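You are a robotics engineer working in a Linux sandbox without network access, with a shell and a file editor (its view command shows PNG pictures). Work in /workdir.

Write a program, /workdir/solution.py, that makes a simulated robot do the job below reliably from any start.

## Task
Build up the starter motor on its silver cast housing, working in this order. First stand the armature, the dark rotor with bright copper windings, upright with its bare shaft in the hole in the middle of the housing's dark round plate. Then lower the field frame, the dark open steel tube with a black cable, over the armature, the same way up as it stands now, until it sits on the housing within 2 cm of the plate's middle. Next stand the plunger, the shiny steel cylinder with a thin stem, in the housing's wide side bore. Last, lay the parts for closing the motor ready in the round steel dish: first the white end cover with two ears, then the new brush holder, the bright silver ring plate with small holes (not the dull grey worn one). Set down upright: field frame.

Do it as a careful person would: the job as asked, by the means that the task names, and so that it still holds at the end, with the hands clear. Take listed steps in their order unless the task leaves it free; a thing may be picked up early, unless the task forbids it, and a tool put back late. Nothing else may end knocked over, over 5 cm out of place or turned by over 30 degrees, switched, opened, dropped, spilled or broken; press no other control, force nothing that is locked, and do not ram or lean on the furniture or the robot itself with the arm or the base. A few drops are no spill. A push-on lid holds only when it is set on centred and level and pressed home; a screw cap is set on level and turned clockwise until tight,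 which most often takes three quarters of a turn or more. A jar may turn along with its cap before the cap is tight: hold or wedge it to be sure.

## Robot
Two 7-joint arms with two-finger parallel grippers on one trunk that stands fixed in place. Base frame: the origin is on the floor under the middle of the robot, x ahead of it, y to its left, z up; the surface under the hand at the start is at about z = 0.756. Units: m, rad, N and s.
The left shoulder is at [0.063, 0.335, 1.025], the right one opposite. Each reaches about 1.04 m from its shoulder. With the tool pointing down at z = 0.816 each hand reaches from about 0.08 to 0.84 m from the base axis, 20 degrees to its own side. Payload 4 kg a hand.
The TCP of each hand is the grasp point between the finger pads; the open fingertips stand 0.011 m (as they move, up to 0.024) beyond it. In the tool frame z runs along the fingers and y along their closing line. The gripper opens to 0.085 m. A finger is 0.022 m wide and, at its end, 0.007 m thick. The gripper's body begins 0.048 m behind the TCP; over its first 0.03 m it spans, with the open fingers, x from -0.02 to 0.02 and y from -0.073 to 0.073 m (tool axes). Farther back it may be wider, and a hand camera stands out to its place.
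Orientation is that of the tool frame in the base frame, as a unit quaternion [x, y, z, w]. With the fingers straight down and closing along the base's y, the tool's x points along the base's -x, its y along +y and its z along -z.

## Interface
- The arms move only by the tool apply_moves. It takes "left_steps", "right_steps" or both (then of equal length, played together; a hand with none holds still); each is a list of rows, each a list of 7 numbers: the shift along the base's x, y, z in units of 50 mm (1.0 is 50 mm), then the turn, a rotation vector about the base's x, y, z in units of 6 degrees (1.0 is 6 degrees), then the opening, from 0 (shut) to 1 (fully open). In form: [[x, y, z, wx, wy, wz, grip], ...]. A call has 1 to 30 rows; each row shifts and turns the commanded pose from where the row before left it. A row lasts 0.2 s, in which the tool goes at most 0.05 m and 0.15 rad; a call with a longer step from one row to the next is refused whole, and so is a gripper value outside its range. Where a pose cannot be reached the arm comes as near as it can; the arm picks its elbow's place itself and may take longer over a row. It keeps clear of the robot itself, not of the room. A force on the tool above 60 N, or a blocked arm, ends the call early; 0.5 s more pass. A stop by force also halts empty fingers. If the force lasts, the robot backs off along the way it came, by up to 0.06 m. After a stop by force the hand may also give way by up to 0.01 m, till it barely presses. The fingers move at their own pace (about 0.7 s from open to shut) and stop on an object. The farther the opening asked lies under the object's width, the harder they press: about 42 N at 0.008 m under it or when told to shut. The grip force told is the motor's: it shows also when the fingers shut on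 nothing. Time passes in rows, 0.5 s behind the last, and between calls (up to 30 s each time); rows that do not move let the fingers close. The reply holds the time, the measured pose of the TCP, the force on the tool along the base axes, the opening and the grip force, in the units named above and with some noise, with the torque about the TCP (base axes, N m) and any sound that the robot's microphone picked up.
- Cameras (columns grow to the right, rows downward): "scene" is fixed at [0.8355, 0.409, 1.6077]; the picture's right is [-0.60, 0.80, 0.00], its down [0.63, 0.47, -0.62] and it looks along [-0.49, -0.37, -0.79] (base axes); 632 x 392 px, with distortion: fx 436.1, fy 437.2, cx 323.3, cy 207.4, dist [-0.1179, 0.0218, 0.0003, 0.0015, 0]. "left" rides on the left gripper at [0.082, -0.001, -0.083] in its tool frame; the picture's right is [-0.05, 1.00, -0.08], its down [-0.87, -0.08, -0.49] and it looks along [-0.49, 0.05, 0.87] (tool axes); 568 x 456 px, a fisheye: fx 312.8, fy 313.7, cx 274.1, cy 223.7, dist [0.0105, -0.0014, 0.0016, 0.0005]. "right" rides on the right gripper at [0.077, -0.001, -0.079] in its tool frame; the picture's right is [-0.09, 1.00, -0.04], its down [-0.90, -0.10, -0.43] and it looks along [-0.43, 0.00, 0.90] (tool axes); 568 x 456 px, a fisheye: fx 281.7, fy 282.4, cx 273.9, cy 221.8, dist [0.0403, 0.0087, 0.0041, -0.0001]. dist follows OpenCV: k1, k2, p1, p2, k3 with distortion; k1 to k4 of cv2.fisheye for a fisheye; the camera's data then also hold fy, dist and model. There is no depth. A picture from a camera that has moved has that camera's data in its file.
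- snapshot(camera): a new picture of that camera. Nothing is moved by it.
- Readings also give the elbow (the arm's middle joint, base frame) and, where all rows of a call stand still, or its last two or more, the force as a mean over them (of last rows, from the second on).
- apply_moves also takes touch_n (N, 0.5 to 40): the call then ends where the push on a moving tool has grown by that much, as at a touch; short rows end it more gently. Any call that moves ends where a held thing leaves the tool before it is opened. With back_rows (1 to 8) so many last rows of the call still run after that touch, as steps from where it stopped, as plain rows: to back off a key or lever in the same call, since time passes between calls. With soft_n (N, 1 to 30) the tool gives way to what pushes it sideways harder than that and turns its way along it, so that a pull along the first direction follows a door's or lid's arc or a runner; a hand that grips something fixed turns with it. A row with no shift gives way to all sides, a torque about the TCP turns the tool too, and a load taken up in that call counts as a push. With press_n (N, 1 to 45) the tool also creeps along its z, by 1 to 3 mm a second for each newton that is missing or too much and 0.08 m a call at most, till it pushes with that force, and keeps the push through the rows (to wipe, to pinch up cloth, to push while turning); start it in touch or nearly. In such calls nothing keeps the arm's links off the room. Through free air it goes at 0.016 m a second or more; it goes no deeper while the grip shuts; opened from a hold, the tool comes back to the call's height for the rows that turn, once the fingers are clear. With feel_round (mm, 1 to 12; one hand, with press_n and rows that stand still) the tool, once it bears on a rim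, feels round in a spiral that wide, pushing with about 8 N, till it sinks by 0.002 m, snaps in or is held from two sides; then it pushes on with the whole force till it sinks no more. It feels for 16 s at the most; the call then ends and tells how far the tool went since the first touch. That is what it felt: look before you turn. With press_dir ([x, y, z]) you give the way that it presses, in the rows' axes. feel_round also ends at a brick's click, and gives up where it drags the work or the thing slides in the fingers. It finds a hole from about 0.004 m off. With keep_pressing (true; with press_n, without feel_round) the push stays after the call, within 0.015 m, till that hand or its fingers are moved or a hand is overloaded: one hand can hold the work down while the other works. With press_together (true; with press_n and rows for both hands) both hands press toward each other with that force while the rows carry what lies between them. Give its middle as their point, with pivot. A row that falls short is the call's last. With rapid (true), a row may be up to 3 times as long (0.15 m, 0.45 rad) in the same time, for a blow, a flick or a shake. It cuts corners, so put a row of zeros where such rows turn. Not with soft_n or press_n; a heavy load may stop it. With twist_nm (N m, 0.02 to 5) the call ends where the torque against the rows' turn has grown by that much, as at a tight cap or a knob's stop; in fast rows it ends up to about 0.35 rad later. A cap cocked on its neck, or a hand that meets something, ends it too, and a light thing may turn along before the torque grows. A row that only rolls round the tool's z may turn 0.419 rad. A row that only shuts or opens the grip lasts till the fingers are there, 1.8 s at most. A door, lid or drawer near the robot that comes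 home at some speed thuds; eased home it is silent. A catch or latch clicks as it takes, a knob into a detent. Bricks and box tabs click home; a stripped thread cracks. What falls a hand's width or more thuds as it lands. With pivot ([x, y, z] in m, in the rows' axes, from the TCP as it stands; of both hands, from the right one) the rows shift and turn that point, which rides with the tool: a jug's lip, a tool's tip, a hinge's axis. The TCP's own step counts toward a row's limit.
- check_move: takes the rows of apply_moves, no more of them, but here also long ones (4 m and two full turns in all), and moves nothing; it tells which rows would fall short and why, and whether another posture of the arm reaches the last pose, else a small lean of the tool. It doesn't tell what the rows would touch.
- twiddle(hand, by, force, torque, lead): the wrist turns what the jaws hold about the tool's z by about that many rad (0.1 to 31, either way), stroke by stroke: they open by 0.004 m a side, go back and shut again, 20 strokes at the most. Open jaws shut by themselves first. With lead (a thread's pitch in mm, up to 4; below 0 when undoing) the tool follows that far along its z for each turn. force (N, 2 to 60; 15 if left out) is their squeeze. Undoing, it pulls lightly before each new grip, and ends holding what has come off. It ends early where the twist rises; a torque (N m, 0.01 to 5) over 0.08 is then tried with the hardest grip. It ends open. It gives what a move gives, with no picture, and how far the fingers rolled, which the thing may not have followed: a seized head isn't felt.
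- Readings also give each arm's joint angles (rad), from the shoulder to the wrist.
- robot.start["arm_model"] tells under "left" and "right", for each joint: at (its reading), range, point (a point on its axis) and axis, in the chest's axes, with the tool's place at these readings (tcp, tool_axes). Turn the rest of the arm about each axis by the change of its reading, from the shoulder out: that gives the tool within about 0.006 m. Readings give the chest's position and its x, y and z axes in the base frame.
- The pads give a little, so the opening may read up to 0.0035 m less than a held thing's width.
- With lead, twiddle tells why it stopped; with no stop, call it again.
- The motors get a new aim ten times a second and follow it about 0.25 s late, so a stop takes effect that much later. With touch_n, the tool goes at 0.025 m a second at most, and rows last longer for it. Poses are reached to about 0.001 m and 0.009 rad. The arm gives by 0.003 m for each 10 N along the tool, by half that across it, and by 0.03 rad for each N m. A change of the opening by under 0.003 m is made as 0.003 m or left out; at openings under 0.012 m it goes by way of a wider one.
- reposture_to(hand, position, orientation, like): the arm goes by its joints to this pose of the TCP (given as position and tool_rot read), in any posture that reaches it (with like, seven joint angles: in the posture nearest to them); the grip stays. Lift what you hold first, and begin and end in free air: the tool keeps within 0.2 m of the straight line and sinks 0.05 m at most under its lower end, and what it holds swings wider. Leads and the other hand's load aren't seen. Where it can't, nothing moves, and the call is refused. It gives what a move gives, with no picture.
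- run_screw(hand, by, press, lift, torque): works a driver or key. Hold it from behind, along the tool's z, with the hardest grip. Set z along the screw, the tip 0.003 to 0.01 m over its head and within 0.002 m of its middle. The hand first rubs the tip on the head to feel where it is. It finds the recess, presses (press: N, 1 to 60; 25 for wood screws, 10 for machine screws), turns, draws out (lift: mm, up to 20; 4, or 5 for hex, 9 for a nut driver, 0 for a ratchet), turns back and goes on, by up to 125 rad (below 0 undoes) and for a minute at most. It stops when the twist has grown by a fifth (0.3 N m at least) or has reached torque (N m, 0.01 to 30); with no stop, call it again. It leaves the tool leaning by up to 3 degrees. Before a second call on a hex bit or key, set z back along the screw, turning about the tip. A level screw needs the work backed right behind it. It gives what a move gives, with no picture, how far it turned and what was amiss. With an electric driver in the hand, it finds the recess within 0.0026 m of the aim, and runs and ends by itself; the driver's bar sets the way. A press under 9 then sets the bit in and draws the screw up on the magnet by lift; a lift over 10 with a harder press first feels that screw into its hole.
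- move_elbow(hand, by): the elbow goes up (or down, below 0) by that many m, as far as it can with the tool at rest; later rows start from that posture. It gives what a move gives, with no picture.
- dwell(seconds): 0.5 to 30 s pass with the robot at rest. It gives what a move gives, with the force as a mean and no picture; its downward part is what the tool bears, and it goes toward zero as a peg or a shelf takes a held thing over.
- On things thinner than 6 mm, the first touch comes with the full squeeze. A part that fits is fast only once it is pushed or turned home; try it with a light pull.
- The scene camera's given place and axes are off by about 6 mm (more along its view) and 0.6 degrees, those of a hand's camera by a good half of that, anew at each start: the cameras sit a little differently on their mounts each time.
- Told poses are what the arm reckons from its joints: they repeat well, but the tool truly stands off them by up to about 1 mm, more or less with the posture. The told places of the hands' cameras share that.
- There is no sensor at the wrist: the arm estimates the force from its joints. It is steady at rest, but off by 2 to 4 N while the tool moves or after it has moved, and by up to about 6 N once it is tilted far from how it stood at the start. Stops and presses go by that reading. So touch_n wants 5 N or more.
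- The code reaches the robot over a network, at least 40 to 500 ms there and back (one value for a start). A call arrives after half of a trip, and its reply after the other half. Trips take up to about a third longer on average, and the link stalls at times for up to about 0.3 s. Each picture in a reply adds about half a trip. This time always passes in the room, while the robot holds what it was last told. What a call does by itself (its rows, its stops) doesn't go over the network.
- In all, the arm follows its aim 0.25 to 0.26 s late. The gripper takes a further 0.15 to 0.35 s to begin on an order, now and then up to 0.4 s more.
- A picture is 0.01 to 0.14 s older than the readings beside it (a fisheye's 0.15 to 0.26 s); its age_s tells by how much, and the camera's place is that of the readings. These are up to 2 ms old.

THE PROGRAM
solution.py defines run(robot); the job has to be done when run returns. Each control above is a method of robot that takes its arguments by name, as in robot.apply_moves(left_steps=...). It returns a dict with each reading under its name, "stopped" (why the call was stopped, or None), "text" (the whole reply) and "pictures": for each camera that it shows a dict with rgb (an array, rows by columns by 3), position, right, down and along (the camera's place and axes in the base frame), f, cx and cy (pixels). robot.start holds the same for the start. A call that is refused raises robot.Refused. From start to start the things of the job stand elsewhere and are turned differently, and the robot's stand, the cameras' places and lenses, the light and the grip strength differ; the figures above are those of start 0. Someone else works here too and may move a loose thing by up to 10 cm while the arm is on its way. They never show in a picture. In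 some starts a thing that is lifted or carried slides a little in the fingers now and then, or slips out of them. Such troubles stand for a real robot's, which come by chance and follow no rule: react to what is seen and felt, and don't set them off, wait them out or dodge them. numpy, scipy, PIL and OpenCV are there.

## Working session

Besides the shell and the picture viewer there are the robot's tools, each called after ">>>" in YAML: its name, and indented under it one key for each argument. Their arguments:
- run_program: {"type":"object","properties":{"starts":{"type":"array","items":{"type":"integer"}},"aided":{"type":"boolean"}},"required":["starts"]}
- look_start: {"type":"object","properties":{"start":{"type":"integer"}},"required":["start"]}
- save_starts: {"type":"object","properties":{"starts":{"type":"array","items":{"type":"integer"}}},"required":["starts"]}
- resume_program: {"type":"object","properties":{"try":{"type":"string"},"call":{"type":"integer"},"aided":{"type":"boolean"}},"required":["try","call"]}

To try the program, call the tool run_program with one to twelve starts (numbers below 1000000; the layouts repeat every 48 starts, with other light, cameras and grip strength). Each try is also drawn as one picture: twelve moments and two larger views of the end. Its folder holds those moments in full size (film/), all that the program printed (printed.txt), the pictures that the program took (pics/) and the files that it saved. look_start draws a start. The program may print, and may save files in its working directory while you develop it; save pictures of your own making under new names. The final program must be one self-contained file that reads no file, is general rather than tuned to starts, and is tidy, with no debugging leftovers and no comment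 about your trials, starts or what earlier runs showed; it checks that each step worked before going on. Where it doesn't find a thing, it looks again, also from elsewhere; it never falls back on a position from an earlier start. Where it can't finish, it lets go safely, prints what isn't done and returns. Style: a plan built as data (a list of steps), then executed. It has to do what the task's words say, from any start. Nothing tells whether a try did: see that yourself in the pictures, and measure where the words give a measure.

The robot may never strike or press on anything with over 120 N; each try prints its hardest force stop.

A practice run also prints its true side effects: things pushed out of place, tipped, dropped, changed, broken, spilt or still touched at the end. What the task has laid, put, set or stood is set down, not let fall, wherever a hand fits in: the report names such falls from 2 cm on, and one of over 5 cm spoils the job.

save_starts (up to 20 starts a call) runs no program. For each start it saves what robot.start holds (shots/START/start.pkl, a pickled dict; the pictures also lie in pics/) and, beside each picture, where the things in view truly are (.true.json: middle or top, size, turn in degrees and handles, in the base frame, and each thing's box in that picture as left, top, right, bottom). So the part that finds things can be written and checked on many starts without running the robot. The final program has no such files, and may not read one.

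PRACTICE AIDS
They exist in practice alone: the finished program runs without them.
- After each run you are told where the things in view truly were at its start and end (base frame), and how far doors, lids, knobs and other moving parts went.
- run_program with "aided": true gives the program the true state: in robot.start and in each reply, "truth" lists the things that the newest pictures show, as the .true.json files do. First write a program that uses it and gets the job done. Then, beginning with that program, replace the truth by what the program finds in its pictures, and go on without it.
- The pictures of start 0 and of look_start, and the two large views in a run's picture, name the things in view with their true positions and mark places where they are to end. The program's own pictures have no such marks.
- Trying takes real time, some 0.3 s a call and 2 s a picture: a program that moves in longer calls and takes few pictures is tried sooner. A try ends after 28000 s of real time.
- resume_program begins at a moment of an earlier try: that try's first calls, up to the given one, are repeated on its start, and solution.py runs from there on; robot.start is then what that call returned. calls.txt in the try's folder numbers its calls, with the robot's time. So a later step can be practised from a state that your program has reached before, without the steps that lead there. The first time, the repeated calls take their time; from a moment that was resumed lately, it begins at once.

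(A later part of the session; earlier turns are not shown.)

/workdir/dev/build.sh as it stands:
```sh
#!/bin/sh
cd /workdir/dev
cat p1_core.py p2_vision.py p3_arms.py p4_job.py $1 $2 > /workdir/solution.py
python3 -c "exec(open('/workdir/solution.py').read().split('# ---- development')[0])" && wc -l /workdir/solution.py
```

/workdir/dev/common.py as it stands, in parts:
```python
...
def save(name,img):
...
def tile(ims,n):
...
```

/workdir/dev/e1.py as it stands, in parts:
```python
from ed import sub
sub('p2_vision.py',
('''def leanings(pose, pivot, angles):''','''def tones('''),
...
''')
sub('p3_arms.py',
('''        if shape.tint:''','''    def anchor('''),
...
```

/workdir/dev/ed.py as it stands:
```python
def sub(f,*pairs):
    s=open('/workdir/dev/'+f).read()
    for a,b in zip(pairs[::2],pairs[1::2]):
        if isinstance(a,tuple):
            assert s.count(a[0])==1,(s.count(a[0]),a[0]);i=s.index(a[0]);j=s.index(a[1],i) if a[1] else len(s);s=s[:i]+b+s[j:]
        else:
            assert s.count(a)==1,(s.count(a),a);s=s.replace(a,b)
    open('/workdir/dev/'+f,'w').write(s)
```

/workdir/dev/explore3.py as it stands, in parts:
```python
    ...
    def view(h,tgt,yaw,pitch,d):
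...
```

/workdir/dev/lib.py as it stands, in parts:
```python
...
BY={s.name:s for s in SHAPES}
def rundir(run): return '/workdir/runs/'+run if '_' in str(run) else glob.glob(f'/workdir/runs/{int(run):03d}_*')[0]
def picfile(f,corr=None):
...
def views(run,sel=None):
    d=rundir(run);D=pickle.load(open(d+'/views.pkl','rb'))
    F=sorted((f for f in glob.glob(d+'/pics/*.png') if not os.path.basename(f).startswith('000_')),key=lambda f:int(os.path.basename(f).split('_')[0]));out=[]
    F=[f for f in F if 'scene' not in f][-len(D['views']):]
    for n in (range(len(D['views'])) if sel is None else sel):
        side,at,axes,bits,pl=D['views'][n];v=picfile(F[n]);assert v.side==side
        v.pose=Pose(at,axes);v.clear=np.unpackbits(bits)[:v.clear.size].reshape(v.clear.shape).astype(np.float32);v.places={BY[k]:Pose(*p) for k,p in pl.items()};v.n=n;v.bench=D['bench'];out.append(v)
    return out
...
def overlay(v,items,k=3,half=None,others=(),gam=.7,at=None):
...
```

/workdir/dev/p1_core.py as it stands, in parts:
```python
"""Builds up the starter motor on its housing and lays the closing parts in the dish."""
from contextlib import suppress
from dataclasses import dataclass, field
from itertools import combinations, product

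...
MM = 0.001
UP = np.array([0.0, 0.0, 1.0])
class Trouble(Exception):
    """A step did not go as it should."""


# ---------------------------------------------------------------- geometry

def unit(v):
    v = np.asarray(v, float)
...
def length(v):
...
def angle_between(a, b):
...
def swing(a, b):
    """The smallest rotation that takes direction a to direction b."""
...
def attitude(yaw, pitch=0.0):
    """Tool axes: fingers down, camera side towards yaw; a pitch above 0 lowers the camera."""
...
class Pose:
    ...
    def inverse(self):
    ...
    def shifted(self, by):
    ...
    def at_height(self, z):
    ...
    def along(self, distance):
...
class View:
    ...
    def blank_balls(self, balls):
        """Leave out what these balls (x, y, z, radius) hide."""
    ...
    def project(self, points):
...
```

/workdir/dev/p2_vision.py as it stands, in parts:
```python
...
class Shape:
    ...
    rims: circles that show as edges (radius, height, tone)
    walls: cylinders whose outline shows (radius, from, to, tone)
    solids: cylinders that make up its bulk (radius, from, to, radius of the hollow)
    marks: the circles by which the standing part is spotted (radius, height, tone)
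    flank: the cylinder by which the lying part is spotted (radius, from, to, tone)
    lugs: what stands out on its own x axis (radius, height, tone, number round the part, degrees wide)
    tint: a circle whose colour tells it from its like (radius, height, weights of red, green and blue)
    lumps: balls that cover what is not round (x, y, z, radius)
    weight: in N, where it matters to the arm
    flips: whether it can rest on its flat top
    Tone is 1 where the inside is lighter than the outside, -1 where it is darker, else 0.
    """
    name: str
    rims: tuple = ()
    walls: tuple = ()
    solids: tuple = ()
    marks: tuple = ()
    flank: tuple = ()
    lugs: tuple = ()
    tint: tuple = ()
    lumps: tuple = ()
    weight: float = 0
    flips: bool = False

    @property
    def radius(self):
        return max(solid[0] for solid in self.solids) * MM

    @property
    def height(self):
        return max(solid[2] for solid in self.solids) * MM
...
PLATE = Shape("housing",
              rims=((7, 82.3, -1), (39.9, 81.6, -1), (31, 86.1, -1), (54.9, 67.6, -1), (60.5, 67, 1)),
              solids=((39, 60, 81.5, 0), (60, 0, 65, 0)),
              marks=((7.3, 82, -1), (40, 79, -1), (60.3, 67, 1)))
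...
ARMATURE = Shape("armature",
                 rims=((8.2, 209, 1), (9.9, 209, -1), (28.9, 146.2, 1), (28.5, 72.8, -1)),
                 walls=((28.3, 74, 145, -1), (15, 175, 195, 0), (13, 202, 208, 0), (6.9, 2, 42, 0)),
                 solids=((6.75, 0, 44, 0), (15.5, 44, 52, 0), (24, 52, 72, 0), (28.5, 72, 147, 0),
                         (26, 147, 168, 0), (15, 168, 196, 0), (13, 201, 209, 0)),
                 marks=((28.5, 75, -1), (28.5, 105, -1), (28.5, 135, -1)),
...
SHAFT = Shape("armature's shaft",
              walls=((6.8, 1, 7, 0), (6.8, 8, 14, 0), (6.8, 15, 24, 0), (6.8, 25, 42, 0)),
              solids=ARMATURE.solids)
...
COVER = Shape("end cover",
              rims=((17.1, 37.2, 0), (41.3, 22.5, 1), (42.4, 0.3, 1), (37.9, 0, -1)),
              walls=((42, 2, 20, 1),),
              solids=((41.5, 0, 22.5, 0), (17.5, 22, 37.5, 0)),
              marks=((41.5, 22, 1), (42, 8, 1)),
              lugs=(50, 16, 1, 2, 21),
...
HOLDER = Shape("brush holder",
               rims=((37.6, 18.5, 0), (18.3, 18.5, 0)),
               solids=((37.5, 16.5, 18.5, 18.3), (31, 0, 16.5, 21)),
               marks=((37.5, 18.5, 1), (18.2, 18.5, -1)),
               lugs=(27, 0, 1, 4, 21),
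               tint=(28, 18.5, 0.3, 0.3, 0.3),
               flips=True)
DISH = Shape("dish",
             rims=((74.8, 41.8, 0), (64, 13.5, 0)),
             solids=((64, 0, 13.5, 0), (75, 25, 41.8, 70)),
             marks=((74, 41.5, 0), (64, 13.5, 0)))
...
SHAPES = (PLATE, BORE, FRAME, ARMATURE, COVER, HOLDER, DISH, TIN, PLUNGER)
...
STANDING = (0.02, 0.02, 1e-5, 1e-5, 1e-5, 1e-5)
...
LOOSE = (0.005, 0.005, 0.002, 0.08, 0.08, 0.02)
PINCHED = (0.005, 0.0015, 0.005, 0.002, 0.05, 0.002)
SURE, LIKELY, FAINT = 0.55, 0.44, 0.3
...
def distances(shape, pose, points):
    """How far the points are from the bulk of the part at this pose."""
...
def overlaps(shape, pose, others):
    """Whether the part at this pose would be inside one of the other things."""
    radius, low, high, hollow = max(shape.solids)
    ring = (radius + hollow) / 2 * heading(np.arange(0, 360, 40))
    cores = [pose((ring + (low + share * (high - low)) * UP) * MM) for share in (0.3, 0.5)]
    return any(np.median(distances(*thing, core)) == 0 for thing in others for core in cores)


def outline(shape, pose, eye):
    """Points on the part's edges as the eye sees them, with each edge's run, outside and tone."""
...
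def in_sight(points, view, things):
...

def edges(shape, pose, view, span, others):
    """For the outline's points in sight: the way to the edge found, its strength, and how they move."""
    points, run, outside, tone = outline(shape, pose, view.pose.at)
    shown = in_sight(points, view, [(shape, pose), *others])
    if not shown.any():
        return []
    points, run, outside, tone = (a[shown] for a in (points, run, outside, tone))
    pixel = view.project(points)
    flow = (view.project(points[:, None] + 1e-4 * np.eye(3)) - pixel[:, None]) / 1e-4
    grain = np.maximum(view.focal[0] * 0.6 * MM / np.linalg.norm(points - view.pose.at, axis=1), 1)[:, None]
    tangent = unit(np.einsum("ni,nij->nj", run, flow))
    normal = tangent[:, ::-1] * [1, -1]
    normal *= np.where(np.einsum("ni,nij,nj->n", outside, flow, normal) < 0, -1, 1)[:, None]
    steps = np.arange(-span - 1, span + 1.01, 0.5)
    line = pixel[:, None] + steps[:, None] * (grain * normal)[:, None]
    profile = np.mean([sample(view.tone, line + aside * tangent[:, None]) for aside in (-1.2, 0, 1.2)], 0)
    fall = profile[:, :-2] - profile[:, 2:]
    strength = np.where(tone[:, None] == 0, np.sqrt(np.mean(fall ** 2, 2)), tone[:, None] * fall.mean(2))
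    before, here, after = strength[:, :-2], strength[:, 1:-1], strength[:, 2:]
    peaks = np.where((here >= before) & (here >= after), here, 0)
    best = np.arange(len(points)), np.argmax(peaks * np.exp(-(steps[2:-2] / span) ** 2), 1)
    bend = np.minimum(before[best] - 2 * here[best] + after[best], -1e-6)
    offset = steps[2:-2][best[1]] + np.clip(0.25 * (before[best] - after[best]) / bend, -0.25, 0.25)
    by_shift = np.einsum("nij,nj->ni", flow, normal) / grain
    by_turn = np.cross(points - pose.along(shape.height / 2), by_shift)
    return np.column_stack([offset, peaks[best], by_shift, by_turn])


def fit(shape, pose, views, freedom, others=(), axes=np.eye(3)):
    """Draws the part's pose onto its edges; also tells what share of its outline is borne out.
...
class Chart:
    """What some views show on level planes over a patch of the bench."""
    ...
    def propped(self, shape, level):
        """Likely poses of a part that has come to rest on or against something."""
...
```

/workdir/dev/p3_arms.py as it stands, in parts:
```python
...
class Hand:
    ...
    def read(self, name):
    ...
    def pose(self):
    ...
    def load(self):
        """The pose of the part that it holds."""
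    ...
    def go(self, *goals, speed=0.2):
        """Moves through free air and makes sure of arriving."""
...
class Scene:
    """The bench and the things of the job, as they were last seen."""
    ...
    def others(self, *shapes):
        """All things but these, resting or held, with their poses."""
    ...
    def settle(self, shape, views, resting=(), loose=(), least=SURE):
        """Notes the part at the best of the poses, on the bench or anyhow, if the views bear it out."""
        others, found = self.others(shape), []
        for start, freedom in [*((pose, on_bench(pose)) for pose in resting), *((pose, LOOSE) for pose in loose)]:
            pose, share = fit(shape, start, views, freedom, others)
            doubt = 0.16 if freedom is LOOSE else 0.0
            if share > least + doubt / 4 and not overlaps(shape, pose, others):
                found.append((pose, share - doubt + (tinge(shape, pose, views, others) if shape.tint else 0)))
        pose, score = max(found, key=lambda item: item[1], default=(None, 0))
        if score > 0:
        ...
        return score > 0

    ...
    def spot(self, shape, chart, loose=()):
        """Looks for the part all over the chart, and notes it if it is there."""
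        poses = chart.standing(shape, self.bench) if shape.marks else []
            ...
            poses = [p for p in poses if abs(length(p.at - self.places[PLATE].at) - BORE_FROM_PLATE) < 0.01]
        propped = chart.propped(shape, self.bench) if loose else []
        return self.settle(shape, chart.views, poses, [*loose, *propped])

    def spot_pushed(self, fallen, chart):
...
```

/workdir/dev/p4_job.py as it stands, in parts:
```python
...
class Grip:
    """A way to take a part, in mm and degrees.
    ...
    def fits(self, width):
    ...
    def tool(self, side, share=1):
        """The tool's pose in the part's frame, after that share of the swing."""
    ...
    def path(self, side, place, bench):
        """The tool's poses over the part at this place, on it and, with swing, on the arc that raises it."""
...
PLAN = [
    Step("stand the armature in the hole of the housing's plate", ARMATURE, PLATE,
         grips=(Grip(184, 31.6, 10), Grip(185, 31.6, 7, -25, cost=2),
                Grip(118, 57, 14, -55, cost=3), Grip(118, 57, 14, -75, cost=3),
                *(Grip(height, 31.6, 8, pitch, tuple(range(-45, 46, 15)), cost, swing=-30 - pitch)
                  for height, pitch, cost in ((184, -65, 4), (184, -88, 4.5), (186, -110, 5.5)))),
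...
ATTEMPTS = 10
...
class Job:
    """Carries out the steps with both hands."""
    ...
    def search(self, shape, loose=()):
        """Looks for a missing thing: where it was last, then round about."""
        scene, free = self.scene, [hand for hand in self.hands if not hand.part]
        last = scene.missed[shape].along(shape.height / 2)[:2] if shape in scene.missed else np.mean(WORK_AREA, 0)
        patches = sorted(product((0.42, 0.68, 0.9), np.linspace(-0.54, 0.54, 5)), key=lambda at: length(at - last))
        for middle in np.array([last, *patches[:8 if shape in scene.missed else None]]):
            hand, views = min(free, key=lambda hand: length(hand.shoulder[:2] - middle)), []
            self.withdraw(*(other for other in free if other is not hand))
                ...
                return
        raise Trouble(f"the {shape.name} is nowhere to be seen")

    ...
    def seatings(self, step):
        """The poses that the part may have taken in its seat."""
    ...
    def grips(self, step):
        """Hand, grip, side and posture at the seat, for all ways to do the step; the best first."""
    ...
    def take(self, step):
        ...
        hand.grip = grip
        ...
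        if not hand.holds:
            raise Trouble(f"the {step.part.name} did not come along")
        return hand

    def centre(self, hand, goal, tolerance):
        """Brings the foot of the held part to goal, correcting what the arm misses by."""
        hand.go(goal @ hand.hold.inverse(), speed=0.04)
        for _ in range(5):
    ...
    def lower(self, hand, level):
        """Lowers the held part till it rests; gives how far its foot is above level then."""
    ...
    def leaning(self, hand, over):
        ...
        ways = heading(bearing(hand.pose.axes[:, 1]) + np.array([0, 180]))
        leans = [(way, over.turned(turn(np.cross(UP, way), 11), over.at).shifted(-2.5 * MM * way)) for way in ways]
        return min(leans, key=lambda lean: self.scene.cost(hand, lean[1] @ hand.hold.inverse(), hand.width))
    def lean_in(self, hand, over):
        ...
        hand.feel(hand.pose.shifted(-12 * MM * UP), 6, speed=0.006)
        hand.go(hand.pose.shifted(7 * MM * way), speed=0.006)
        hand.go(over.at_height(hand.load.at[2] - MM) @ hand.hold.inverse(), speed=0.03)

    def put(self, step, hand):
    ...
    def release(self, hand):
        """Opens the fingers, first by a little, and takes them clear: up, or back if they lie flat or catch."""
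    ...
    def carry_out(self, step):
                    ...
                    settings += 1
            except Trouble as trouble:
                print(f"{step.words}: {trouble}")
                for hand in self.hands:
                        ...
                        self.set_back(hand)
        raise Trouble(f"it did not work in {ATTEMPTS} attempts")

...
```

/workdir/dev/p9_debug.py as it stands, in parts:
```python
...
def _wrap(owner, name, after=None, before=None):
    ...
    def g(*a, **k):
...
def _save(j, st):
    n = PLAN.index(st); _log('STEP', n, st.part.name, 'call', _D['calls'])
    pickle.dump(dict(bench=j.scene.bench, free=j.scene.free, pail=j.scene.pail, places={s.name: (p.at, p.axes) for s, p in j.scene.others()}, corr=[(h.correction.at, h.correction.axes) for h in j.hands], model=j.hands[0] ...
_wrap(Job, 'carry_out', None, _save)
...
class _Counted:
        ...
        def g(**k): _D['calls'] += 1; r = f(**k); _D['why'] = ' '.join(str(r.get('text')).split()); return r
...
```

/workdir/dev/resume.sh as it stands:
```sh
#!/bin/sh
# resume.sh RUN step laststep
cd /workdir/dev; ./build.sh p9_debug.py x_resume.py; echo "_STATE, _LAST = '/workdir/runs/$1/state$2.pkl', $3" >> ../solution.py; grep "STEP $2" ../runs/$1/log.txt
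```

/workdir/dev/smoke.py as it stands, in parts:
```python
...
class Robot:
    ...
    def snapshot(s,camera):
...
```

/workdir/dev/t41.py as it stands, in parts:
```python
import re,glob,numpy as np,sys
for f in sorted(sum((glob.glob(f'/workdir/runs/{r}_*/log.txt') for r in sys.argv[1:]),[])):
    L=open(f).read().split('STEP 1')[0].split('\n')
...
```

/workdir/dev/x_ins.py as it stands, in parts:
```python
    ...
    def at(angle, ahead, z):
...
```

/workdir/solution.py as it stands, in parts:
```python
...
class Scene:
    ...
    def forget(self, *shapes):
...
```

```bash
cd /workdir/dev; cat > t44.py <<'EOF'
from lib import *
import collections,re
from multiprocessing import Pool
FREE=(0.005,0.0015,0.005,float(sys.argv[1]),0.05,float(sys.argv[1]))
def one(d):
    run=os.path.basename(d);L=open(d+'/log.txt').read().split('\n');sel=[];last=[];part=None;out=[]
    M={s:attitude(180).T@picfile(f'{d}/pics/000_{s}.png').told.axes for s in('left','right')}
    for l in L:
        w=l.split()
        if len(w)>3 and w[1]=='look' and w[2].isdigit(): last.append(int(w[2]))
        elif len(w)>2 and w[1] in 'lr': last=[]
        elif 'GRIP' in l: part=[s for s in SHAPES if 'GRIP '+s.name in l][0]
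        elif len(w)>1 and w[1]=='hold' and last: sel.append((part,last))
    for part,ns in sel[:12]:
        V=views(run,ns);a=V[0]
        if part not in a.places: continue
        axes=a.pose.axes@M[a.side].T;O=[(s,p) for s,p in a.places.items() if s is not part]
        p0,s0=fit(part,a.places[part],V,PINCHED,O,axes)
        if s0<.55: continue
        p1,s1=fit(part,a.places[part],V,FREE,O,axes)
        out.append((part.name,run,(p1.at-p0.at)@axes[:,1]*1000,s1-s0))
    return out
R=sum(Pool(8).map(one,[d for d in glob.glob('/workdir/runs/05[256]_*') if '301' not in d]),[])
for n in {r[0] for r in R}:
    X=np.array([r[2:] for r in R if r[0]==n]);print(n,len(X),'shift',np.percentile(X[:,0],[0,10,50,90,100]),'share*100',100*np.percentile(X[:,1],[0,10,50,90,100]))
EOF
nproc; python3 t44.py 0.01
```

```text
2
plunger 26 shift [-0.5 -0.3 -0.2  0.   0.2] share*100 [-2.9 -1.6  0.7  3.1  5.3]
field frame 35 shift [-2.9 -0.9 -0.1  0.4  2.8] share*100 [-5.5 -1.9  0.5  4.8 19.2]
end cover 20 shift [-0.1 -0.  -0.   0.   0. ] share*100 [-2.6 -0.9 -0.   0.1  3.8]
armature 94 shift [-3.9 -2.4 -0.1  1.2  2. ] share*100 [-10.1  -1.2   0.6   5.7  27.2]
brush holder 18 shift [-0.1 -0.  -0.   0.   0. ] share*100 [-2.4 -1.2 -0.   1.3  1.3]
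```

```bash
cd /workdir/dev; grep -m4 -A0 "TRUTH" ../runs/056_start1/log.txt | tail -2; grep -B3 -A2 -m2 " hold " ../runs/056_start1/log.txt | tail -6 | cut -c1-140; cat > t45.py <<'EOF'
from lib import *
import re
FR=[PINCHED]+[(0.005,0.0015,0.005,k,0.05,k) for k in(0.005,0.01,0.03)]
for d in sorted(glob.glob('/workdir/runs/05[26]_*')):
    run=os.path.basename(d);L=open(d+'/log.txt').read().split('STEP 1')[0].split('\n');sel=[];last=[];out=[];H=None
    M={s:attitude(180).T@picfile(f'{d}/pics/000_{s}.png').told.axes for s in('left','right')}
    for l in L:
        w=l.split()
        if len(w)>3 and w[1]=='look' and w[2].isdigit(): last.append(int(w[2]))
        elif len(w)>2 and w[1] in 'lr': last=[];H=None
        elif 'TRUTH field frame seat' in l: H=np.array(eval(re.search(r'\[.*?\]',l)[0]))
        elif 'TRUTH armature' in l and len(last)==2 and H is not None: sel.append((last,np.array(eval(re.search(r'\[.*?\]',l)[0]))-H))
    for ns,T in sel[:24]:
        V=views(run,ns);a=V[0]
        axes=a.pose.axes@M[a.side].T;O=[(s,p) for s,p in a.places.items() if s is not ARMATURE]
        P=fit(PLATE,a.places[PLATE],V,STANDING,[(ARMATURE,a.places[ARMATURE])])[0]
        R=[fit(ARMATURE,a.places[ARMATURE],V,fr,O,axes) for fr in FR]
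        if R[0][1]>.5: out.append([[(p.along(.105)-P.at-T)@axes[:,1]*1000,(p.at-R[0][0].at)@axes[:,1]*1000,s*100] for p,s in R])
    if out: print(run[2:],len(out),*np.mean(out,0))
EOF
python3 t45.py
```

```text
--
  60.9       TRUTH armature [0.489, -0.387, 0.87] 131.0 0 [0.764, 0.975]
 151.7    look 18 left
 151.7    confirm housing [0.76] [-0.  -0.2 -0. ]
 151.7       TRUTH field frame seat [0.516, -0.132, 0.846] -96.0
 151.7    hold [  1.7  -0.2 198.4] z[ -0.8   0.2 -57.3] x-0 -> [  1.5   0.7 197.9] z[ -0.6   0.  -57.3] x-0 [0.74, 0.58, 0.52, 0.5, 0.49, 0.
 151.7       TRUTH armature [0.516, -0.131, 0.958] 161.0 1 [0.852, 1.064]
 151.7    pilot [-0.1 -0.1  0. ] [0.69] seat [ 516.  -131.3  764.5]
2_start246 1 [ 0.9  0.  63. ] [ 0.9  0.1 64. ] [ 0.9  0.1 64.9] [ 0.9  0.1 64.4]
2_start288 1 [-1.3  0.  73.8] [-1.4 -0.4 72.7] [-1.5 -0.6 72.5] [-1.5 -0.6 73.1]
2_start290 1 [-0.2  0.  72.7] [-0.4 -0.5 72.7] [-0.5 -0.8 70.6] [-0.5 -0.9 69.6]
2_start291 1 [ 0.9  0.  74.7] [ 1.1  0.5 74.6] [ 1.4  1.1 75.7] [ 1.6  1.5 75.4]
2_start292 1 [-0.4  0.  73.7] [-0.5 -0.4 74.8] [-0.5 -0.5 74.2] [-0.6 -0.6 74.2]
2_start293 1 [ 0.3  0.  71.9] [ 0.3 -0.4 73.8] [ 0.3 -0.5 73. ] [ 0.3 -0.5 73.8]
2_start295 2 [ 0.9  0.  78.8] [ 0.8 -0.2 79.5] [ 0.8 -0.3 79.7] [ 0.8 -0.3 79.4]
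2_start296 1 [-1.   0.  66.5] [-1.  -0.7 71.9] [-1.1 -0.9 72.3] [-1.1 -1.  72.3]
2_start298 1 [ 0.5  0.  80. ] [ 0.5 -0.1 80.3] [ 0.5 -0.1 80.3] [ 0.5 -0.1 80.4]
2_start300 1 [ 0.   0.  77.1] [-0.1 -0.5 77.2] [-0.1 -0.6 77.6] [-0.2 -0.7 77.4]
6_start1 24 [-1.4  0.  67.7] [-1.4 -0.  73.4] [-1.4 -0.1 73.3] [-1.4 -0.1 73.4]
6_start2 24 [ 0.6  0.  67.9] [ 0.6  0.  68.4] [ 0.8  0.4 69. ] [ 0.9  0.7 69. ]
6_start3 20 [ 1.   0.  64.9] [ 0.7 -0.7 68. ] [ 0.4 -1.5 68.6] [ 0.2 -1.9 68.6]
6_start5 23 [ 0.8  0.  74. ] [ 0.5 -0.5 75.9] [ 0.4 -0.7 76.2] [ 0.3 -0.9 76.4]
6_start7 24 [-1.4  0.  67.1] [-1.4  0.1 67.5] [-1.4  0.1 67.5] [-1.4  0.1 67.6]
6_start8 23 [ 0.8  0.  65.6] [ 0.8 -0.3 69.1] [ 0.8 -0.4 69.3] [ 0.8 -0.4 69.5]
```

```bash
cd /workdir/dev; cat > /tmp/e.py <<'EOF'
from ed import sub
sub('p2_vision.py', "PINCHED = (0.005, 0.0015, 0.005, 0.002, 0.05, 0.002)", "PINCHED = (0.005, 0.0015, 0.005, 0.01, 0.05, 0.01)",
 "walls=((6.8, 1, 7, 0), (6.8, 8, 14, 0), (6.8, 15, 24, 0), (6.8, 25, 42, 0)),",
 "walls=((6.8, 1, 4, 0), (6.8, 5, 8, 0), (6.8, 9, 14, 0), (6.8, 15, 24, 0), (6.8, 25, 42, 0)),")
sub('p4_job.py', """        hand.go(hand.pose.shifted(7 * MM * way), speed=0.006)
        hand.go(over.at_height(hand.load.at[2] - MM) @ hand.hold.inverse(), speed=0.03)""",
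"""        hand.go(hand.pose.shifted((8 * way - 1.3 * UP) * MM), speed=0.006)
        hand.go(over.at_height(hand.load.at[2] - 1.5 * MM) @ hand.hold.inverse(), speed=0.03)""",
".shifted(-2.5 * MM * way))", ".shifted(-3 * MM * way))",
"""            raise Trouble(f"the {step.part.name} did not come along")
        return hand""", """            raise Trouble(f"the {step.part.name} did not come along")
        if not grip.fits(hand.width):
            self.lower(hand, hand.source.at[2])
            self.release(hand)
            raise Trouble(f"the {step.part.name} has slid off its grip")
        return hand""")
EOF
PYTHONPATH=. python3 /tmp/e.py; grep -n "22[2-9]\|23[0-9]" ../runs/055_start301/calls.txt | head -8 | cut -c1-120; grep "look [0-9]\|settle brush" ../runs/055_start311/log.txt | awk '$1>200 && ($1<230||($1>460&&$1<512)||$1>750)' | cut -c1-60 | tr -s ' ' | tr '\n' ';'
```

```text
99:99 222.3 s apply_moves
100:100 228.9 s apply_moves
101:101 232.9 s apply_moves
102:102 235.5 s apply_moves
103:103 235.7 s check_move
104:104 239.8 s apply_moves
222:222 451.2 s check_move
223:223 453.4 s apply_moves
 201.6 look 22 left; 214.6 look 23 right; 220.8 look 24 right; 225.7 look 25 right; 225.7 settle brush holder False [0.61, 0.48, 0.34, 0.32, 0.; 462.7 look 45 left; 468.7 look 46 left; 473.4 look 47 left; 478.0 look 48 left; 478.0 settle brush holder [435.5 344. 815.1] z[ -1.6 27.2; 497.9 look 49 left; 502.1 look 50 left; 506.8 look 51 left; 511.5 look 52 left; 511.5 settle brush holder [435.3 352.1 816.6] z[ 1.3 4.1; 759.7 look 74 left; 764.4 look 75 left; 769.2 look 76 left; 769.2 settle brush holder [468.2 336. 794.1] z[ -2.1 26.4;
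```

```bash
cd /workdir/dev; cat > x_weak.py <<'EOF'

def _run(robot):
    S = pickle.load(open('/workdir/runs/055_start301/state0.pkl', 'rb'))
    robot.start['arm_model'] = S['model']
    robot.start['pictures'] = {c: robot.snapshot(camera=c)['pictures'][c] for c in ('left', 'right')}
    job = j = Job(robot); hand = job.hands[1]; step = PLAN[0]; by = {s.name: s for s in SHAPES}
    j.scene.bench, j.scene.free, j.scene.pail = S['bench'], S['free'], S['pail']
    j.scene.places = {by[k]: Pose(*p) for k, p in S['places'].items() if k != 'armature'}
    for h, c in zip(j.hands, S['corr']): h.correction = Pose(*c)
    hand.grip = step.grips[5]; hand.part = ARMATURE; hand.hold = hand.grip.tool(0).inverse(); hand.opening = 0.0166
    hand.source = hand.load.at_height(j.scene.bench)
    _wrap(Job, 'lean_in', None, lambda *a: print('try', end=' '))
    for _ in range(5):
        job.put(step, hand); print('IN', round((hand.load.at[2] - j.scene.bench) * 1000))
        hand.go(hand.pose.shifted(0.07 * UP), speed=0.02)
EOF
./build.sh p9_debug.py x_weak.py
cat > t46.py <<'EOF'
from lib import *
U=views('055_start311',[46,47,48,49,50,51,52,53,74,75,76]);ims=[]
for V,H in((U[:3],U[3].places[HOLDER]),(U[4:7],U[7].places[HOLDER])):
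  for v in V: ims.append(overlay(v,[(HOLDER,H)],k=3,half=75))
save('a.png',tile(ims,3))
EOF
python3 t46.py
```

```text
1621 /workdir/solution.py
```

>>> resume_program:
  try: "055_start301"
  call: 102
  aided: true

```text
start 301: the program ran to its end; ended at 373 s after 84 calls; force stops 0; side effects: armature on the floor; picture: runs/057_start301/film.png
truly, at the start (base frame, m): armature middle [0.5, -0.322, 0.858], turned 13.0 degrees; housing bearing bore top [0.564, -0.147, 0.792], turned -92.0 degrees; field frame middle [0.606, 0.127, 0.82], turned 88.0 degrees; field frame seat top [0.564, -0.147, 0.834], turned -92.0 degrees; solenoid plunger middle [0.429, -0.238, 0.763], turned -91.0 degrees; end cover middle [0.649, 0.245, 0.771], turned 25.0 degrees; screw dish top [0.434, 0.195, 0.766], turned 79.0 degrees; brush holder middle [0.412, 0.051, 0.762], turned -168.0 degrees; steel parts dish middle [0.434, 0.195, 0.773], turned 79.0 degrees; number four carbon brush middle [0.408, 0.072, 0.761], slid to -0.0 (shut 0.0, open 0.007); number three carbon brush middle [0.433, 0.056, 0.761], slid to -0.0 (shut 0.0, open 0.007); number two carbon brush middle [0.416, 0.031, 0.761], slid to -0.0 (shut 0.0, open 0.007); drive housing middle [0.548, -0.1, 0.795], turned -92.0 degrees; field lead middle [0.649, 0.176, 0.793]
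truly, at the end (base frame, m): armature middle [0.463, -0.164, 0.831], turned 157.0 degrees; housing bearing bore top [0.567, -0.147, 0.792], turned -91.0 degrees; field frame middle [0.606, 0.127, 0.82], turned 88.0 degrees; field frame seat top [0.567, -0.147, 0.834], turned -91.0 degrees; solenoid plunger middle [0.429, -0.238, 0.763], turned -91.0 degrees; plunger bore top [0.524, -0.04, 0.77], turned -91.0 degrees; end cover middle [0.649, 0.245, 0.771], turned 25.0 degrees; brush holder middle [0.412, 0.051, 0.762], turned -168.0 degrees; shift lever middle [0.527, -0.05, 0.787], turned to -0.0 degrees (shut 0.0, open 25.0); drive housing middle [0.549, -0.1, 0.795], turned -91.0 degrees; number one carbon brush middle [0.392, 0.047, 0.761], slid to -0.0 (shut 0.0, open 0.007); number four carbon brush middle [0.408, 0.072, 0.761], slid to -0.0 (shut 0.0, open 0.007); field lead middle [0.649, 0.176, 0.793]; steel parts dish middle [0.434, 0.195, 0.773], turned 79.0 degrees; six by eighty-five millimetre hex bolt middle [0.758, -0.321, 0.756], turned 75.0 degrees; foil seal middle [0.764, -0.455, 0.821], its own corners [[0.754, -0.419, 0.82], [0.738, -0.482, 0.821], [0.775, -0.492, 0.821], [0.791, -0.428, 0.821]], 100% lying open
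truly, parts that move: number four carbon brush slides from 0 (shut) to 7 (open) mm: -0 at the start, -0 to -0 on the way, -0 at the end; number three carbon brush slides from 0 (shut) to 7 (open) mm: -0 at the start, -0 to -0 on the way, -0 at the end; number two carbon brush slides from 0 (shut) to 7 (open) mm: -0 at the start, -0 to -0 on the way, -0 at the end; empty pail handle turns from 0 (shut) to 236 (open) degrees: -0 at the start, -0 to -0 on the way, -0 at the end; number one carbon brush slides from 0 (shut) to 7 (open) mm: -0 at the start, -0 to -0 on the way, -0 at the end; shift lever turns from 0 (shut) to 25 (open) degrees: -0 at the start, -0 to -0 on the way, -0 at the end
try IN 41
try try try IN 41
1621, in _run
    hand.go(hand.pose.shifted(0.07 * UP), speed=0.02)
    ~~~~~~~^^^^^^^^^^^^^^^^^^^^^^^^^^^^^^^^^^^^^^^^^^
  File "solution.py", line 788, in go
    if stopped := self.play(rows + self.still(2)):
                  ~~~~~~~~~^^^^^^^^^^^^^^^^^^^^^^
  File "solution.py", line 1553, in g
    t = _time.process_time(); r = f(*a, **k); _D['dt'] = _time.process_time() - t
                                  ~^^^^^^^^^
  File "solution.py", line 769, in play
    raise Trouble(f"the {self.part.name} has slipped from the fingers")
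<run_path>.Trouble: the armature has slipped from the fingers
```

View /workdir/view/a.png

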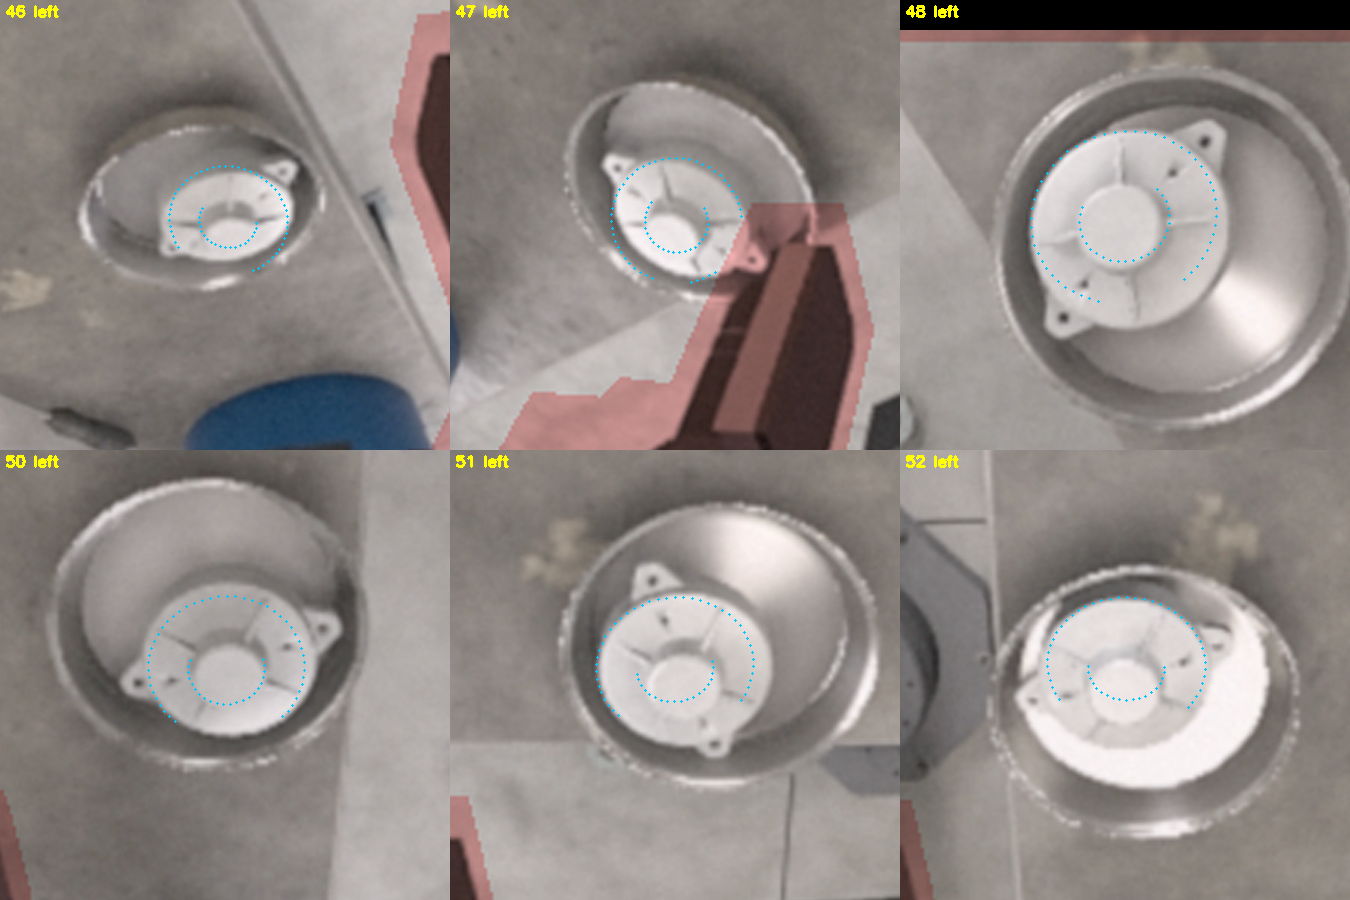

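```bash
cd /workdir/dev; cat > t47.py <<'EOF'
from lib import *
import re,copy
def bare(view,things,r):
    v=copy.deepcopy(view)
    for s,p in things:
        pts=outline(s,p,v.pose.at)[0];pts=pts[in_sight(pts,view,things)]
        if len(pts):
            for px in v.project(pts): cv2.circle(v.clear,px.round().astype(int).tolist(),r,0,-1)
    return v
for d in sorted(glob.glob('/workdir/runs/04[5-9]_*')+glob.glob('/workdir/runs/05[0235]_*')):
    run=os.path.basename(d)
    if not os.path.exists(d+'/views.pkl'): continue
    L=open(d+'/log.txt').read().split('STEP',1)[-1].split('\n');last=[];out=[]
    for l in L:
        w=l.split()
        if 'SEARCH' in l or ' hold ' in l: last=[]
        if len(w)>3 and w[1]=='look' and w[2].isdigit(): last.append(int(w[2]))
        m=re.search(r'settle brush holder \[(.*?)\] z\[(.*?)\]',l)
        if m and last:
            at,z=[np.array(g.split(),float) for g in m.groups()];P=Pose(at/1000,swing(UP,unit(z)))
            try: V=views(run,last[-3:])
            except Exception: continue
            O=[(s,p) for s,p in V[0].places.items() if s is not HOLDER]
            P,s=fit(HOLDER,P,V,LOOSE,O)
            s2=fit(HOLDER,P,[bare(v,O,4) for v in V],LOOSE,O)[1]
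            near=length((P.at-V[0].places[DISH].at)[:2])<.07
            out.append(f"{len(V)}{'d' if near else 'b'}{'u' if z[2]<0 else ''}:{s*100:.0f}/{s2*100:.0f}");last=[]
    if out: print(run[1:].replace('start',''),*out,end=' | ')
EOF
python3 t47.py
```

```text
45_129 1d:89/92 | 45_130 1d:91/92 | 45_131 1d:90/91 | 45_132 1d:90/89 | 45_134 1d:88/93 | 45_136 1d:93/91 | 45_137 3b:98/98 1d:88/92 | 46_135 1d:92/92 | 47_129 3b:98/98 1d:94/92 | 47_139 1d:92/91 | 47_140 1d:91/92 | 47_141 1d:92/89 | 47_142 1d:86/88 | 47_143 3b:96/97 1d:91/90 | 50_129 1d:80/92 | 52_246 1d:92/91 | 52_290 1d:92/91 | 52_291 1d:91/91 | 52_292 1d:84/91 | 52_293 1d:90/91 | 52_295 1d:92/92 | 52_296 1d:91/90 | 52_298 1d:83/89 | 52_300 1d:91/91 | 53_288 1d:92/90 | 55_302 1d:93/92 | 55_303 1d:87/91 | 55_304 1d:86/90 | 55_305 1d:92/93 | 55_306 1d:89/89 | 55_307 1d:92/93 | 55_308 1d:92/92 | 55_309 1d:85/90 | 55_310 1d:90/88 | 55_311 3du:66/0 3du:72/0 3du:66/0 3du:57/0 3du:65/0 3du:65/0 3du:69/0 3du:56/0 | 55_312 1d:85/92 | 
```

```bash
cd /workdir/dev; cat > /tmp/e.py <<'EOF'
from ed import sub
sub('p1_core.py', "from contextlib import suppress\n", "from contextlib import suppress\nfrom copy import deepcopy\n",
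'''    """A step did not go as it should."""
''', '''    """A step did not go as it should."""


class Impasse(Exception):
    """The job cannot go on."""
''')
sub('p2_vision.py', '''def edges(shape, pose, view, span, others):''', '''def unexplained(view, things):
    """The view without the edges that these things account for."""
    rest = deepcopy(view)
    for shape, pose in things:
        points = outline(shape, pose, view.pose.at)[0]
        rest.blank_balls(np.insert(points, 3, MM, axis=1)[in_sight(points, view, things)])
    return rest


def edges(shape, pose, view, span, others):''')
sub('p3_arms.py', '''        propped = chart.propped(shape, self.bench) if loose else []
        return self.settle(shape, chart.views, poses, [*loose, *propped])
''', '''        if not loose:
            return self.settle(shape, chart.views, poses)
        views = [unexplained(view, self.others(shape)) for view in chart.views]
        return self.settle(shape, views, poses, [*loose, *chart.propped(shape, self.bench)])
''', '''"""Looks for the part all over the chart, and notes it if it is there."""''',
'''"""Looks for the part all over the chart, with loose also there and propped up; notes it if it is found."""''')
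sub('p4_job.py', '''        patches = sorted(product((0.42, 0.68, 0.9), np.linspace(-0.54, 0.54, 5)), key=lambda at: length(at - last))
        for middle in np.array([last, *patches[:8 if shape in scene.missed else None]]):
''', '''        patches = sorted(product((0.42, 0.68, 0.9), np.linspace(-0.81, 0.54, 6)), key=lambda at: length(at - last))
        for middle in np.vstack([np.add([last, *patches], aside) for aside in ((0, 0), (0.03, 0.09))]):
''', '''"""Looks for a missing thing: where it was last, then round about."""''',
'''"""Looks for a missing thing: where it was last, then all over the bench, then once more from elsewhere."""''',
'raise Trouble(f"the {shape.name} is nowhere to be seen")', 'raise Impasse(f"the {shape.name} is nowhere to be seen")',
'raise Trouble(f"it did not work in {ATTEMPTS} attempts")', 'raise Impasse(f"it did not work in {ATTEMPTS} attempts")',
'''    except Trouble as trouble:
        print("giving up:", trouble)''', '''    except (Trouble, Impasse) as trouble:
        print("giving up:", trouble)''',
"*(Grip(height, 31.6, 8, pitch,", "*(Grip(height, 31.6, 12, pitch,")
EOF
PYTHONPATH=. python3 /tmp/e.py
cat > t48.py <<'EOF'
from lib import *
import re
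class H: part=None
for d in sorted(sum((glob.glob(f'/workdir/runs/{r}') for r in sys.argv[1:]),[])):
    run=os.path.basename(d)
    if not os.path.exists(d+'/views.pkl'): continue
    L=open(d+'/log.txt').read().split('STEP',1)[-1].split('\n');last=[];out=[];want=None
    for l in L:
        w=l.split()
        if 'SEARCH' in l: want=l.split('SEARCH ')[1]
        if len(w)>3 and w[1]=='look' and w[2].isdigit(): last.append(int(w[2]))
        m=want and re.search(rf'settle {want} \[(.*?)\] z\[(.*?)\]',l)
        if m:
            sh=BY[want];want=None;st=[s for s in PLAN if s.part is sh]
            if not st: continue
            at,z=[np.array(g.split(),float) for g in m.groups()]
            V=views(run,last[-3:]);j=Job.__new__(Job);j.scene=S=Scene([]);S.bench=V[0].bench;S.places=dict(V[0].places);S.places.pop(sh,None)
            ok=S.spot(sh,Chart(V,at[:2]/1000-.2,at[:2]/1000+.2),j.seatings(st[0]))
            out.append(f"{sh.name.split()[-1][:4]}:"+(f"{length(S.places[sh].at*1000-at):.0f}/{angle_between(z,S.places[sh].z):.0f}" if ok else 'NONE'))
    if out: print(run[1:].replace('start',''),*out,end=' | ',flush=True)
EOF
time python3 t48.py '055_*' '052_*' '04[5-9]_*' '05[03]_*'
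```

```text
45_129 arma:0/0 cove:2/3 | 45_132 cove:0/0 | 45_134 cove:0/0 | 45_135 fram:0/0 cove:6/173 cove:19/176 cove:8/174 cove:7/170 cove:19/177 cove:7/161 cove:18/174 cove:7/170 | 45_136 cove:0/0 | 45_137 arma:0/0 cove:0/0 hold:0/0 | 46_135 cove:8/7 cove:0/0 | 47_129 arma:0/0 arma:0/0 arma:1/0 arma:0/0 arma:0/0 arma:0/0 cove:0/0 cove:0/0 hold:0/0 | 47_142 arma:0/0 | 47_143 cove:0/0 hold:0/0 | 50_129 cove:2/4 | 52_246 arma:0/0 arma:0/0 | 52_288 fram:NONE fram:NONE | 52_291 cove:0/0 | 52_293 cove:0/0 | 52_300 cove:0/0 | 53_288 fram:0/0 cove:0/0 | 55_301 arma:0/0 arma:0/0 | 55_303 cove:0/0 cove:0/0 | 55_304 arma:0/0 | 55_305 fram:2/1 | 55_306 cove:0/0 | 55_308 arma:0/0 cove:0/0 cove:0/0 cove:0/0 | 55_311 fram:0/0 hold:47/43 hold:NONE hold:5/11 hold:5/7 hold:5/7 hold:5/12 hold:8/3 hold:29/54 | 
real	7m29.852s
user	7m24.629s
sys	0m0.430s
```

```bash
cd /workdir/dev; cat > t49.py <<'EOF'
from lib import *
import re
run='055_start311'
L=open(rundir(run)+'/log.txt').read().split('STEP 4',1)[-1].split('\n');last=[]
for l in L:
    w=l.split()
    if len(w)>3 and w[1]=='look' and w[2].isdigit(): last.append(int(w[2]))
    if 'settle brush holder' in l:
        V=views(run,last[-3:]);j=Job.__new__(Job);j.scene=S=Scene([]);S.bench=V[0].bench;S.places=dict(V[0].places);O=S.others(HOLDER)
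        at=S.places[DISH].at[:2];C=Chart(V,at-.2,at+.2);starts=[*j.seatings(PLAN[4]),*C.propped(HOLDER,S.bench)];out=[]
        for W in (V,[unexplained(v,O) for v in V]):
            R=sorted([r for r in (fit(HOLDER,p,W,LOOSE,O) for p in starts) if not overlaps(HOLDER,r[0],O)],key=lambda r:-r[1])[:3]
            out+=[f"{s:.2f}/n{sum(len(edges(HOLDER,p,v,2,O)) for v in W)}/in{np.mean(distances(COVER,S.places[COVER],outline(HOLDER,p,UP)[0])==0):.2f}" for p,s in R]+['|']
        print(*out)
EOF
python3 t49.py
```

```text
0.65/n93/in0.41 0.65/n86/in0.49 0.62/n210/in0.29 | 0.63/n38/in0.02 0.51/n43/in0.17 0.44/n92/in0.14 |
0.46/n285/in0.00 0.45/n285/in0.00 0.45/n285/in0.00 | 0.36/n136/in0.00 0.35/n180/in0.00 0.34/n165/in0.00 |
0.63/n108/in0.52 0.58/n141/in0.34 0.58/n242/in0.14 | 0.64/n49/in0.33 0.45/n35/in0.46 0.38/n103/in0.00 |
0.64/n108/in0.52 0.61/n56/in0.29 0.60/n99/in0.57 | 0.70/n52/in0.55 0.69/n30/in0.35 0.61/n42/in0.48 |
0.62/n113/in0.47 0.58/n244/in0.14 0.57/n244/in0.15 | 0.63/n41/in0.47 0.61/n22/in0.62 0.59/n26/in0.52 |
0.61/n242/in0.14 0.60/n125/in0.39 0.57/n243/in0.15 | 0.70/n47/in0.16 0.64/n29/in0.54 0.61/n34/in0.67 |
0.64/n94/in0.64 0.57/n241/in0.14 0.56/n242/in0.14 | 0.63/n36/in0.67 0.60/n41/in0.48 0.59/n46/in0.15 |
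0.79/n72/in0.34 0.67/n89/in0.31 0.63/n86/in0.28 | 0.77/n52/in0.34 0.69/n68/in0.29 0.64/n63/in0.27 |
```

```bash
cd /workdir/dev; echo survey; for f in ../runs/04[5-9]_*/log.txt ../runs/05*/log.txt; do awk '/STEP 0/{exit} /settle brush holder/' $f | sed 's/.* \[\([0-9.]*\),.*/\1/'; done | sort -n | head -8 | tr '\n' ' '; echo; echo later; for f in ../runs/04[5-9]_*/log.txt ../runs/05*/log.txt; do case $f in *311*) continue;; esac; awk '/STEP 0/{p=1} p && /settle brush holder/' $f | sed 's/.* \[\([0-9.]*\),.*/\1/'; done | sort -n | tr '\n' ' '
```

```text
survey
0.89 0.9 0.91 0.92 0.92 0.92 0.92 0.93 
later
0.74 0.88 0.88 0.89 0.89 0.9 0.9 0.9 0.91 0.92 0.92 0.92 0.92 0.92 0.92 0.92 0.93 0.93 0.93 0.93 0.93 0.93 0.93 0.93 0.93 0.93 0.93 0.93 0.94 0.94 0.94 0.94 0.94 0.94 0.95 0.95 0.98 0.98 0.98 
```

```bash
cd /workdir/dev; grep "settle brush holder" ../runs/04[5-9]_*/log.txt ../runs/05*/log.txt | grep "\[0.74," | tr -s ' ' | cut -c1-190; grep -c "SEARCH brush" ../runs/0[3-5]*/log.txt | grep -v ":0" | tr '\n' ' '; for f in $(grep -l "SEARCH brush" ../runs/0[34]*/log.txt); do awk '/SEARCH brush/{p=1} p && /settle brush holder/{print; p=0}' $f | tr -s ' ' | cut -c1-120; done
```

```text
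../runs/047_start139/log.txt: 418.7 settle brush holder [458.6 302.5 784.2] z[ 5.8 -33.7 46. ] x-20 [0.74, 0.71, 0.7, 0.68, 0.68, 0.62] 1.1s
../runs/031_start5/log.txt:1 ../runs/032_start5/log.txt:1 ../runs/035_start102/log.txt:1 ../runs/035_start103/log.txt:2 ../runs/035_start105/log.txt:1 ../runs/038_start128/log.txt:2 ../runs/045_start137/log.txt:1 ../runs/047_start129/log.txt:1 ../runs/047_start143/log.txt:1 ../runs/055_start311/log.txt:8  451.9 settle brush holder [419.5 408.1 764.7] z[ 1.7 -9.2 56.5] x-0 [0.9, 0.87, 0.8, 0.62, 0.6, 0.59] 4.4s
 477.6 settle brush holder [431.4 197.7 770.4] z[ 0. -0. -57.3] x-21 [0.83, 0.62, 0.58, 0.58, 0.57, 0.57] 4.1s
 481.3 settle brush holder [460.9 162.6 765.9] z[ 0. 0. 57.3] x0 [0.98, 0.98, 0.98, 0.98, 0.98, 0.98] 3.7s
 515.3 settle brush holder [370.7 238.6 767.6] z[ 0. 0. 57.3] x0 [0.98, 0.97, 0.97, 0.97, 0.97, 0.97] 3.6s
 563.7 settle brush holder [370.8 238.8 767.6] z[-0. 0. 57.3] x0 [0.98, 0.98, 0.98, 0.98, 0.98, 0.98] 3.5s
 371.1 settle brush holder [365.9 186.1 755.4] z[-0. -0. 57.3] x-0 [0.98, 0.98, 0.98, 0.98, 0.98, 0.98] 3.4s
 446.1 settle brush holder [482.4 98.7 765.4] z[-0. 0. 57.3] x-0 [0.98, 0.97, 0.97, 0.97, 0.97, 0.97] 4.1s
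 494.9 settle brush holder [506.7 91.9 765.4] z[ 0. 0. 57.3] x-0 [0.98, 0.98, 0.98, 0.98, 0.98, 0.98] 4.0s
 536.6 settle brush holder [446.1 193. 761.3] z[ 0. 0. 57.3] x0 [0.98, 0.98, 0.98, 0.98, 0.98, 0.98] 4.2s
 851.9 settle brush holder [409.3 116.2 759.1] z[ 0. 0. 57.3] x0 [0.98, 0.98, 0.98, 0.98, 0.98, 0.98] 6.9s
 582.8 settle brush holder [453.1 74.2 753.4] z[ 0. 0. 57.3] x0 [0.98, 0.98, 0.97, 0.97, 0.97, 0.97] 6.4s
```

```bash
cd /workdir/dev; cat > /tmp/e.py <<'EOF'
from ed import sub
sub('p1_core.py', "from copy import deepcopy\n", "")
sub('p2_vision.py', ('def unexplained(view, things):', 'def edges(shape, pose, view, span, others):'), '',
"    weight: in N, where it matters to the arm\n", "    vivid: by what share more of its outline has to show than of other parts' before it counts as seen\n    weight: in N, where it matters to the arm\n",
"    weight: float = 0\n", "    vivid: float = 0\n    weight: float = 0\n",
"               tint=(28, 18.5, 0.3, 0.3, 0.3),\n", "               tint=(28, 18.5, 0.3, 0.3, 0.3),\n               vivid=0.15,\n",
"np.median(distances(*thing, core)) == 0", "np.mean(distances(*thing, core) == 0) > 0.3")
sub('p3_arms.py', '''        if not loose:
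            return self.settle(shape, chart.views, poses)
        views = [unexplained(view, self.others(shape)) for view in chart.views]
        return self.settle(shape, views, poses, [*loose, *chart.propped(shape, self.bench)])
''', '''        propped = chart.propped(shape, self.bench) if loose else []
        return self.settle(shape, chart.views, poses, [*loose, *propped])
''', "if share > least + doubt / 4 and", "if share > least + shape.vivid + doubt / 4 and")
EOF
PYTHONPATH=. python3 /tmp/e.py; grep -n -B4 -A2 "^def edges" p2_vision.py; time python3 t48.py '055_start311' '055_start303' '050_*'
```

```text
172-        shown &= ~hidden(shape, pose, points, view.pose.at)
173-    return shown
174-
175-
176:def edges(shape, pose, view, span, others):
177-    """For the outline's points in sight: the way to the edge found, its strength, and how they move."""
178-    points, run, outside, tone = outline(shape, pose, view.pose.at)
50_129 cove:1/1 | 55_303 cove:0/0 cove:0/0 | 55_311 fram:0/0 hold:NONE hold:NONE hold:NONE hold:NONE hold:NONE hold:NONE hold:NONE hold:NONE | 
real	1m28.727s
user	1m27.961s
sys	0m0.224s
```

```bash
cd /workdir/dev; grep " 184.2 \| 417.4 " ../runs/055_start301/calls.txt; cat > lost.sh <<'EOF'
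#!/bin/sh
# lost.sh RUN step last SHAPE : resume build in which SHAPE has gone missing
./resume.sh $1 $2 $3
cat >> ../solution.py <<E
_find=Job.find; _once=[1]
def _f(j,st):
    if _once:
        _once.pop(); j.scene.forget($4); j.let_go=0.93
    return _find(j,st)
Job.find=_f
E
sed -i 's/    del PLAN\[_LAST + 1:\]/    del PLAN[_LAST + 1:]; del PLAN[:n]/' ../solution.py
EOF
chmod +x lost.sh; ./lost.sh 055_start301 0 0 ARMATURE
```

```text
79 184.2 s apply_moves
204 417.4 s apply_moves
1628 /workdir/solution.py
  61.0 STEP 0 armature call 33
```

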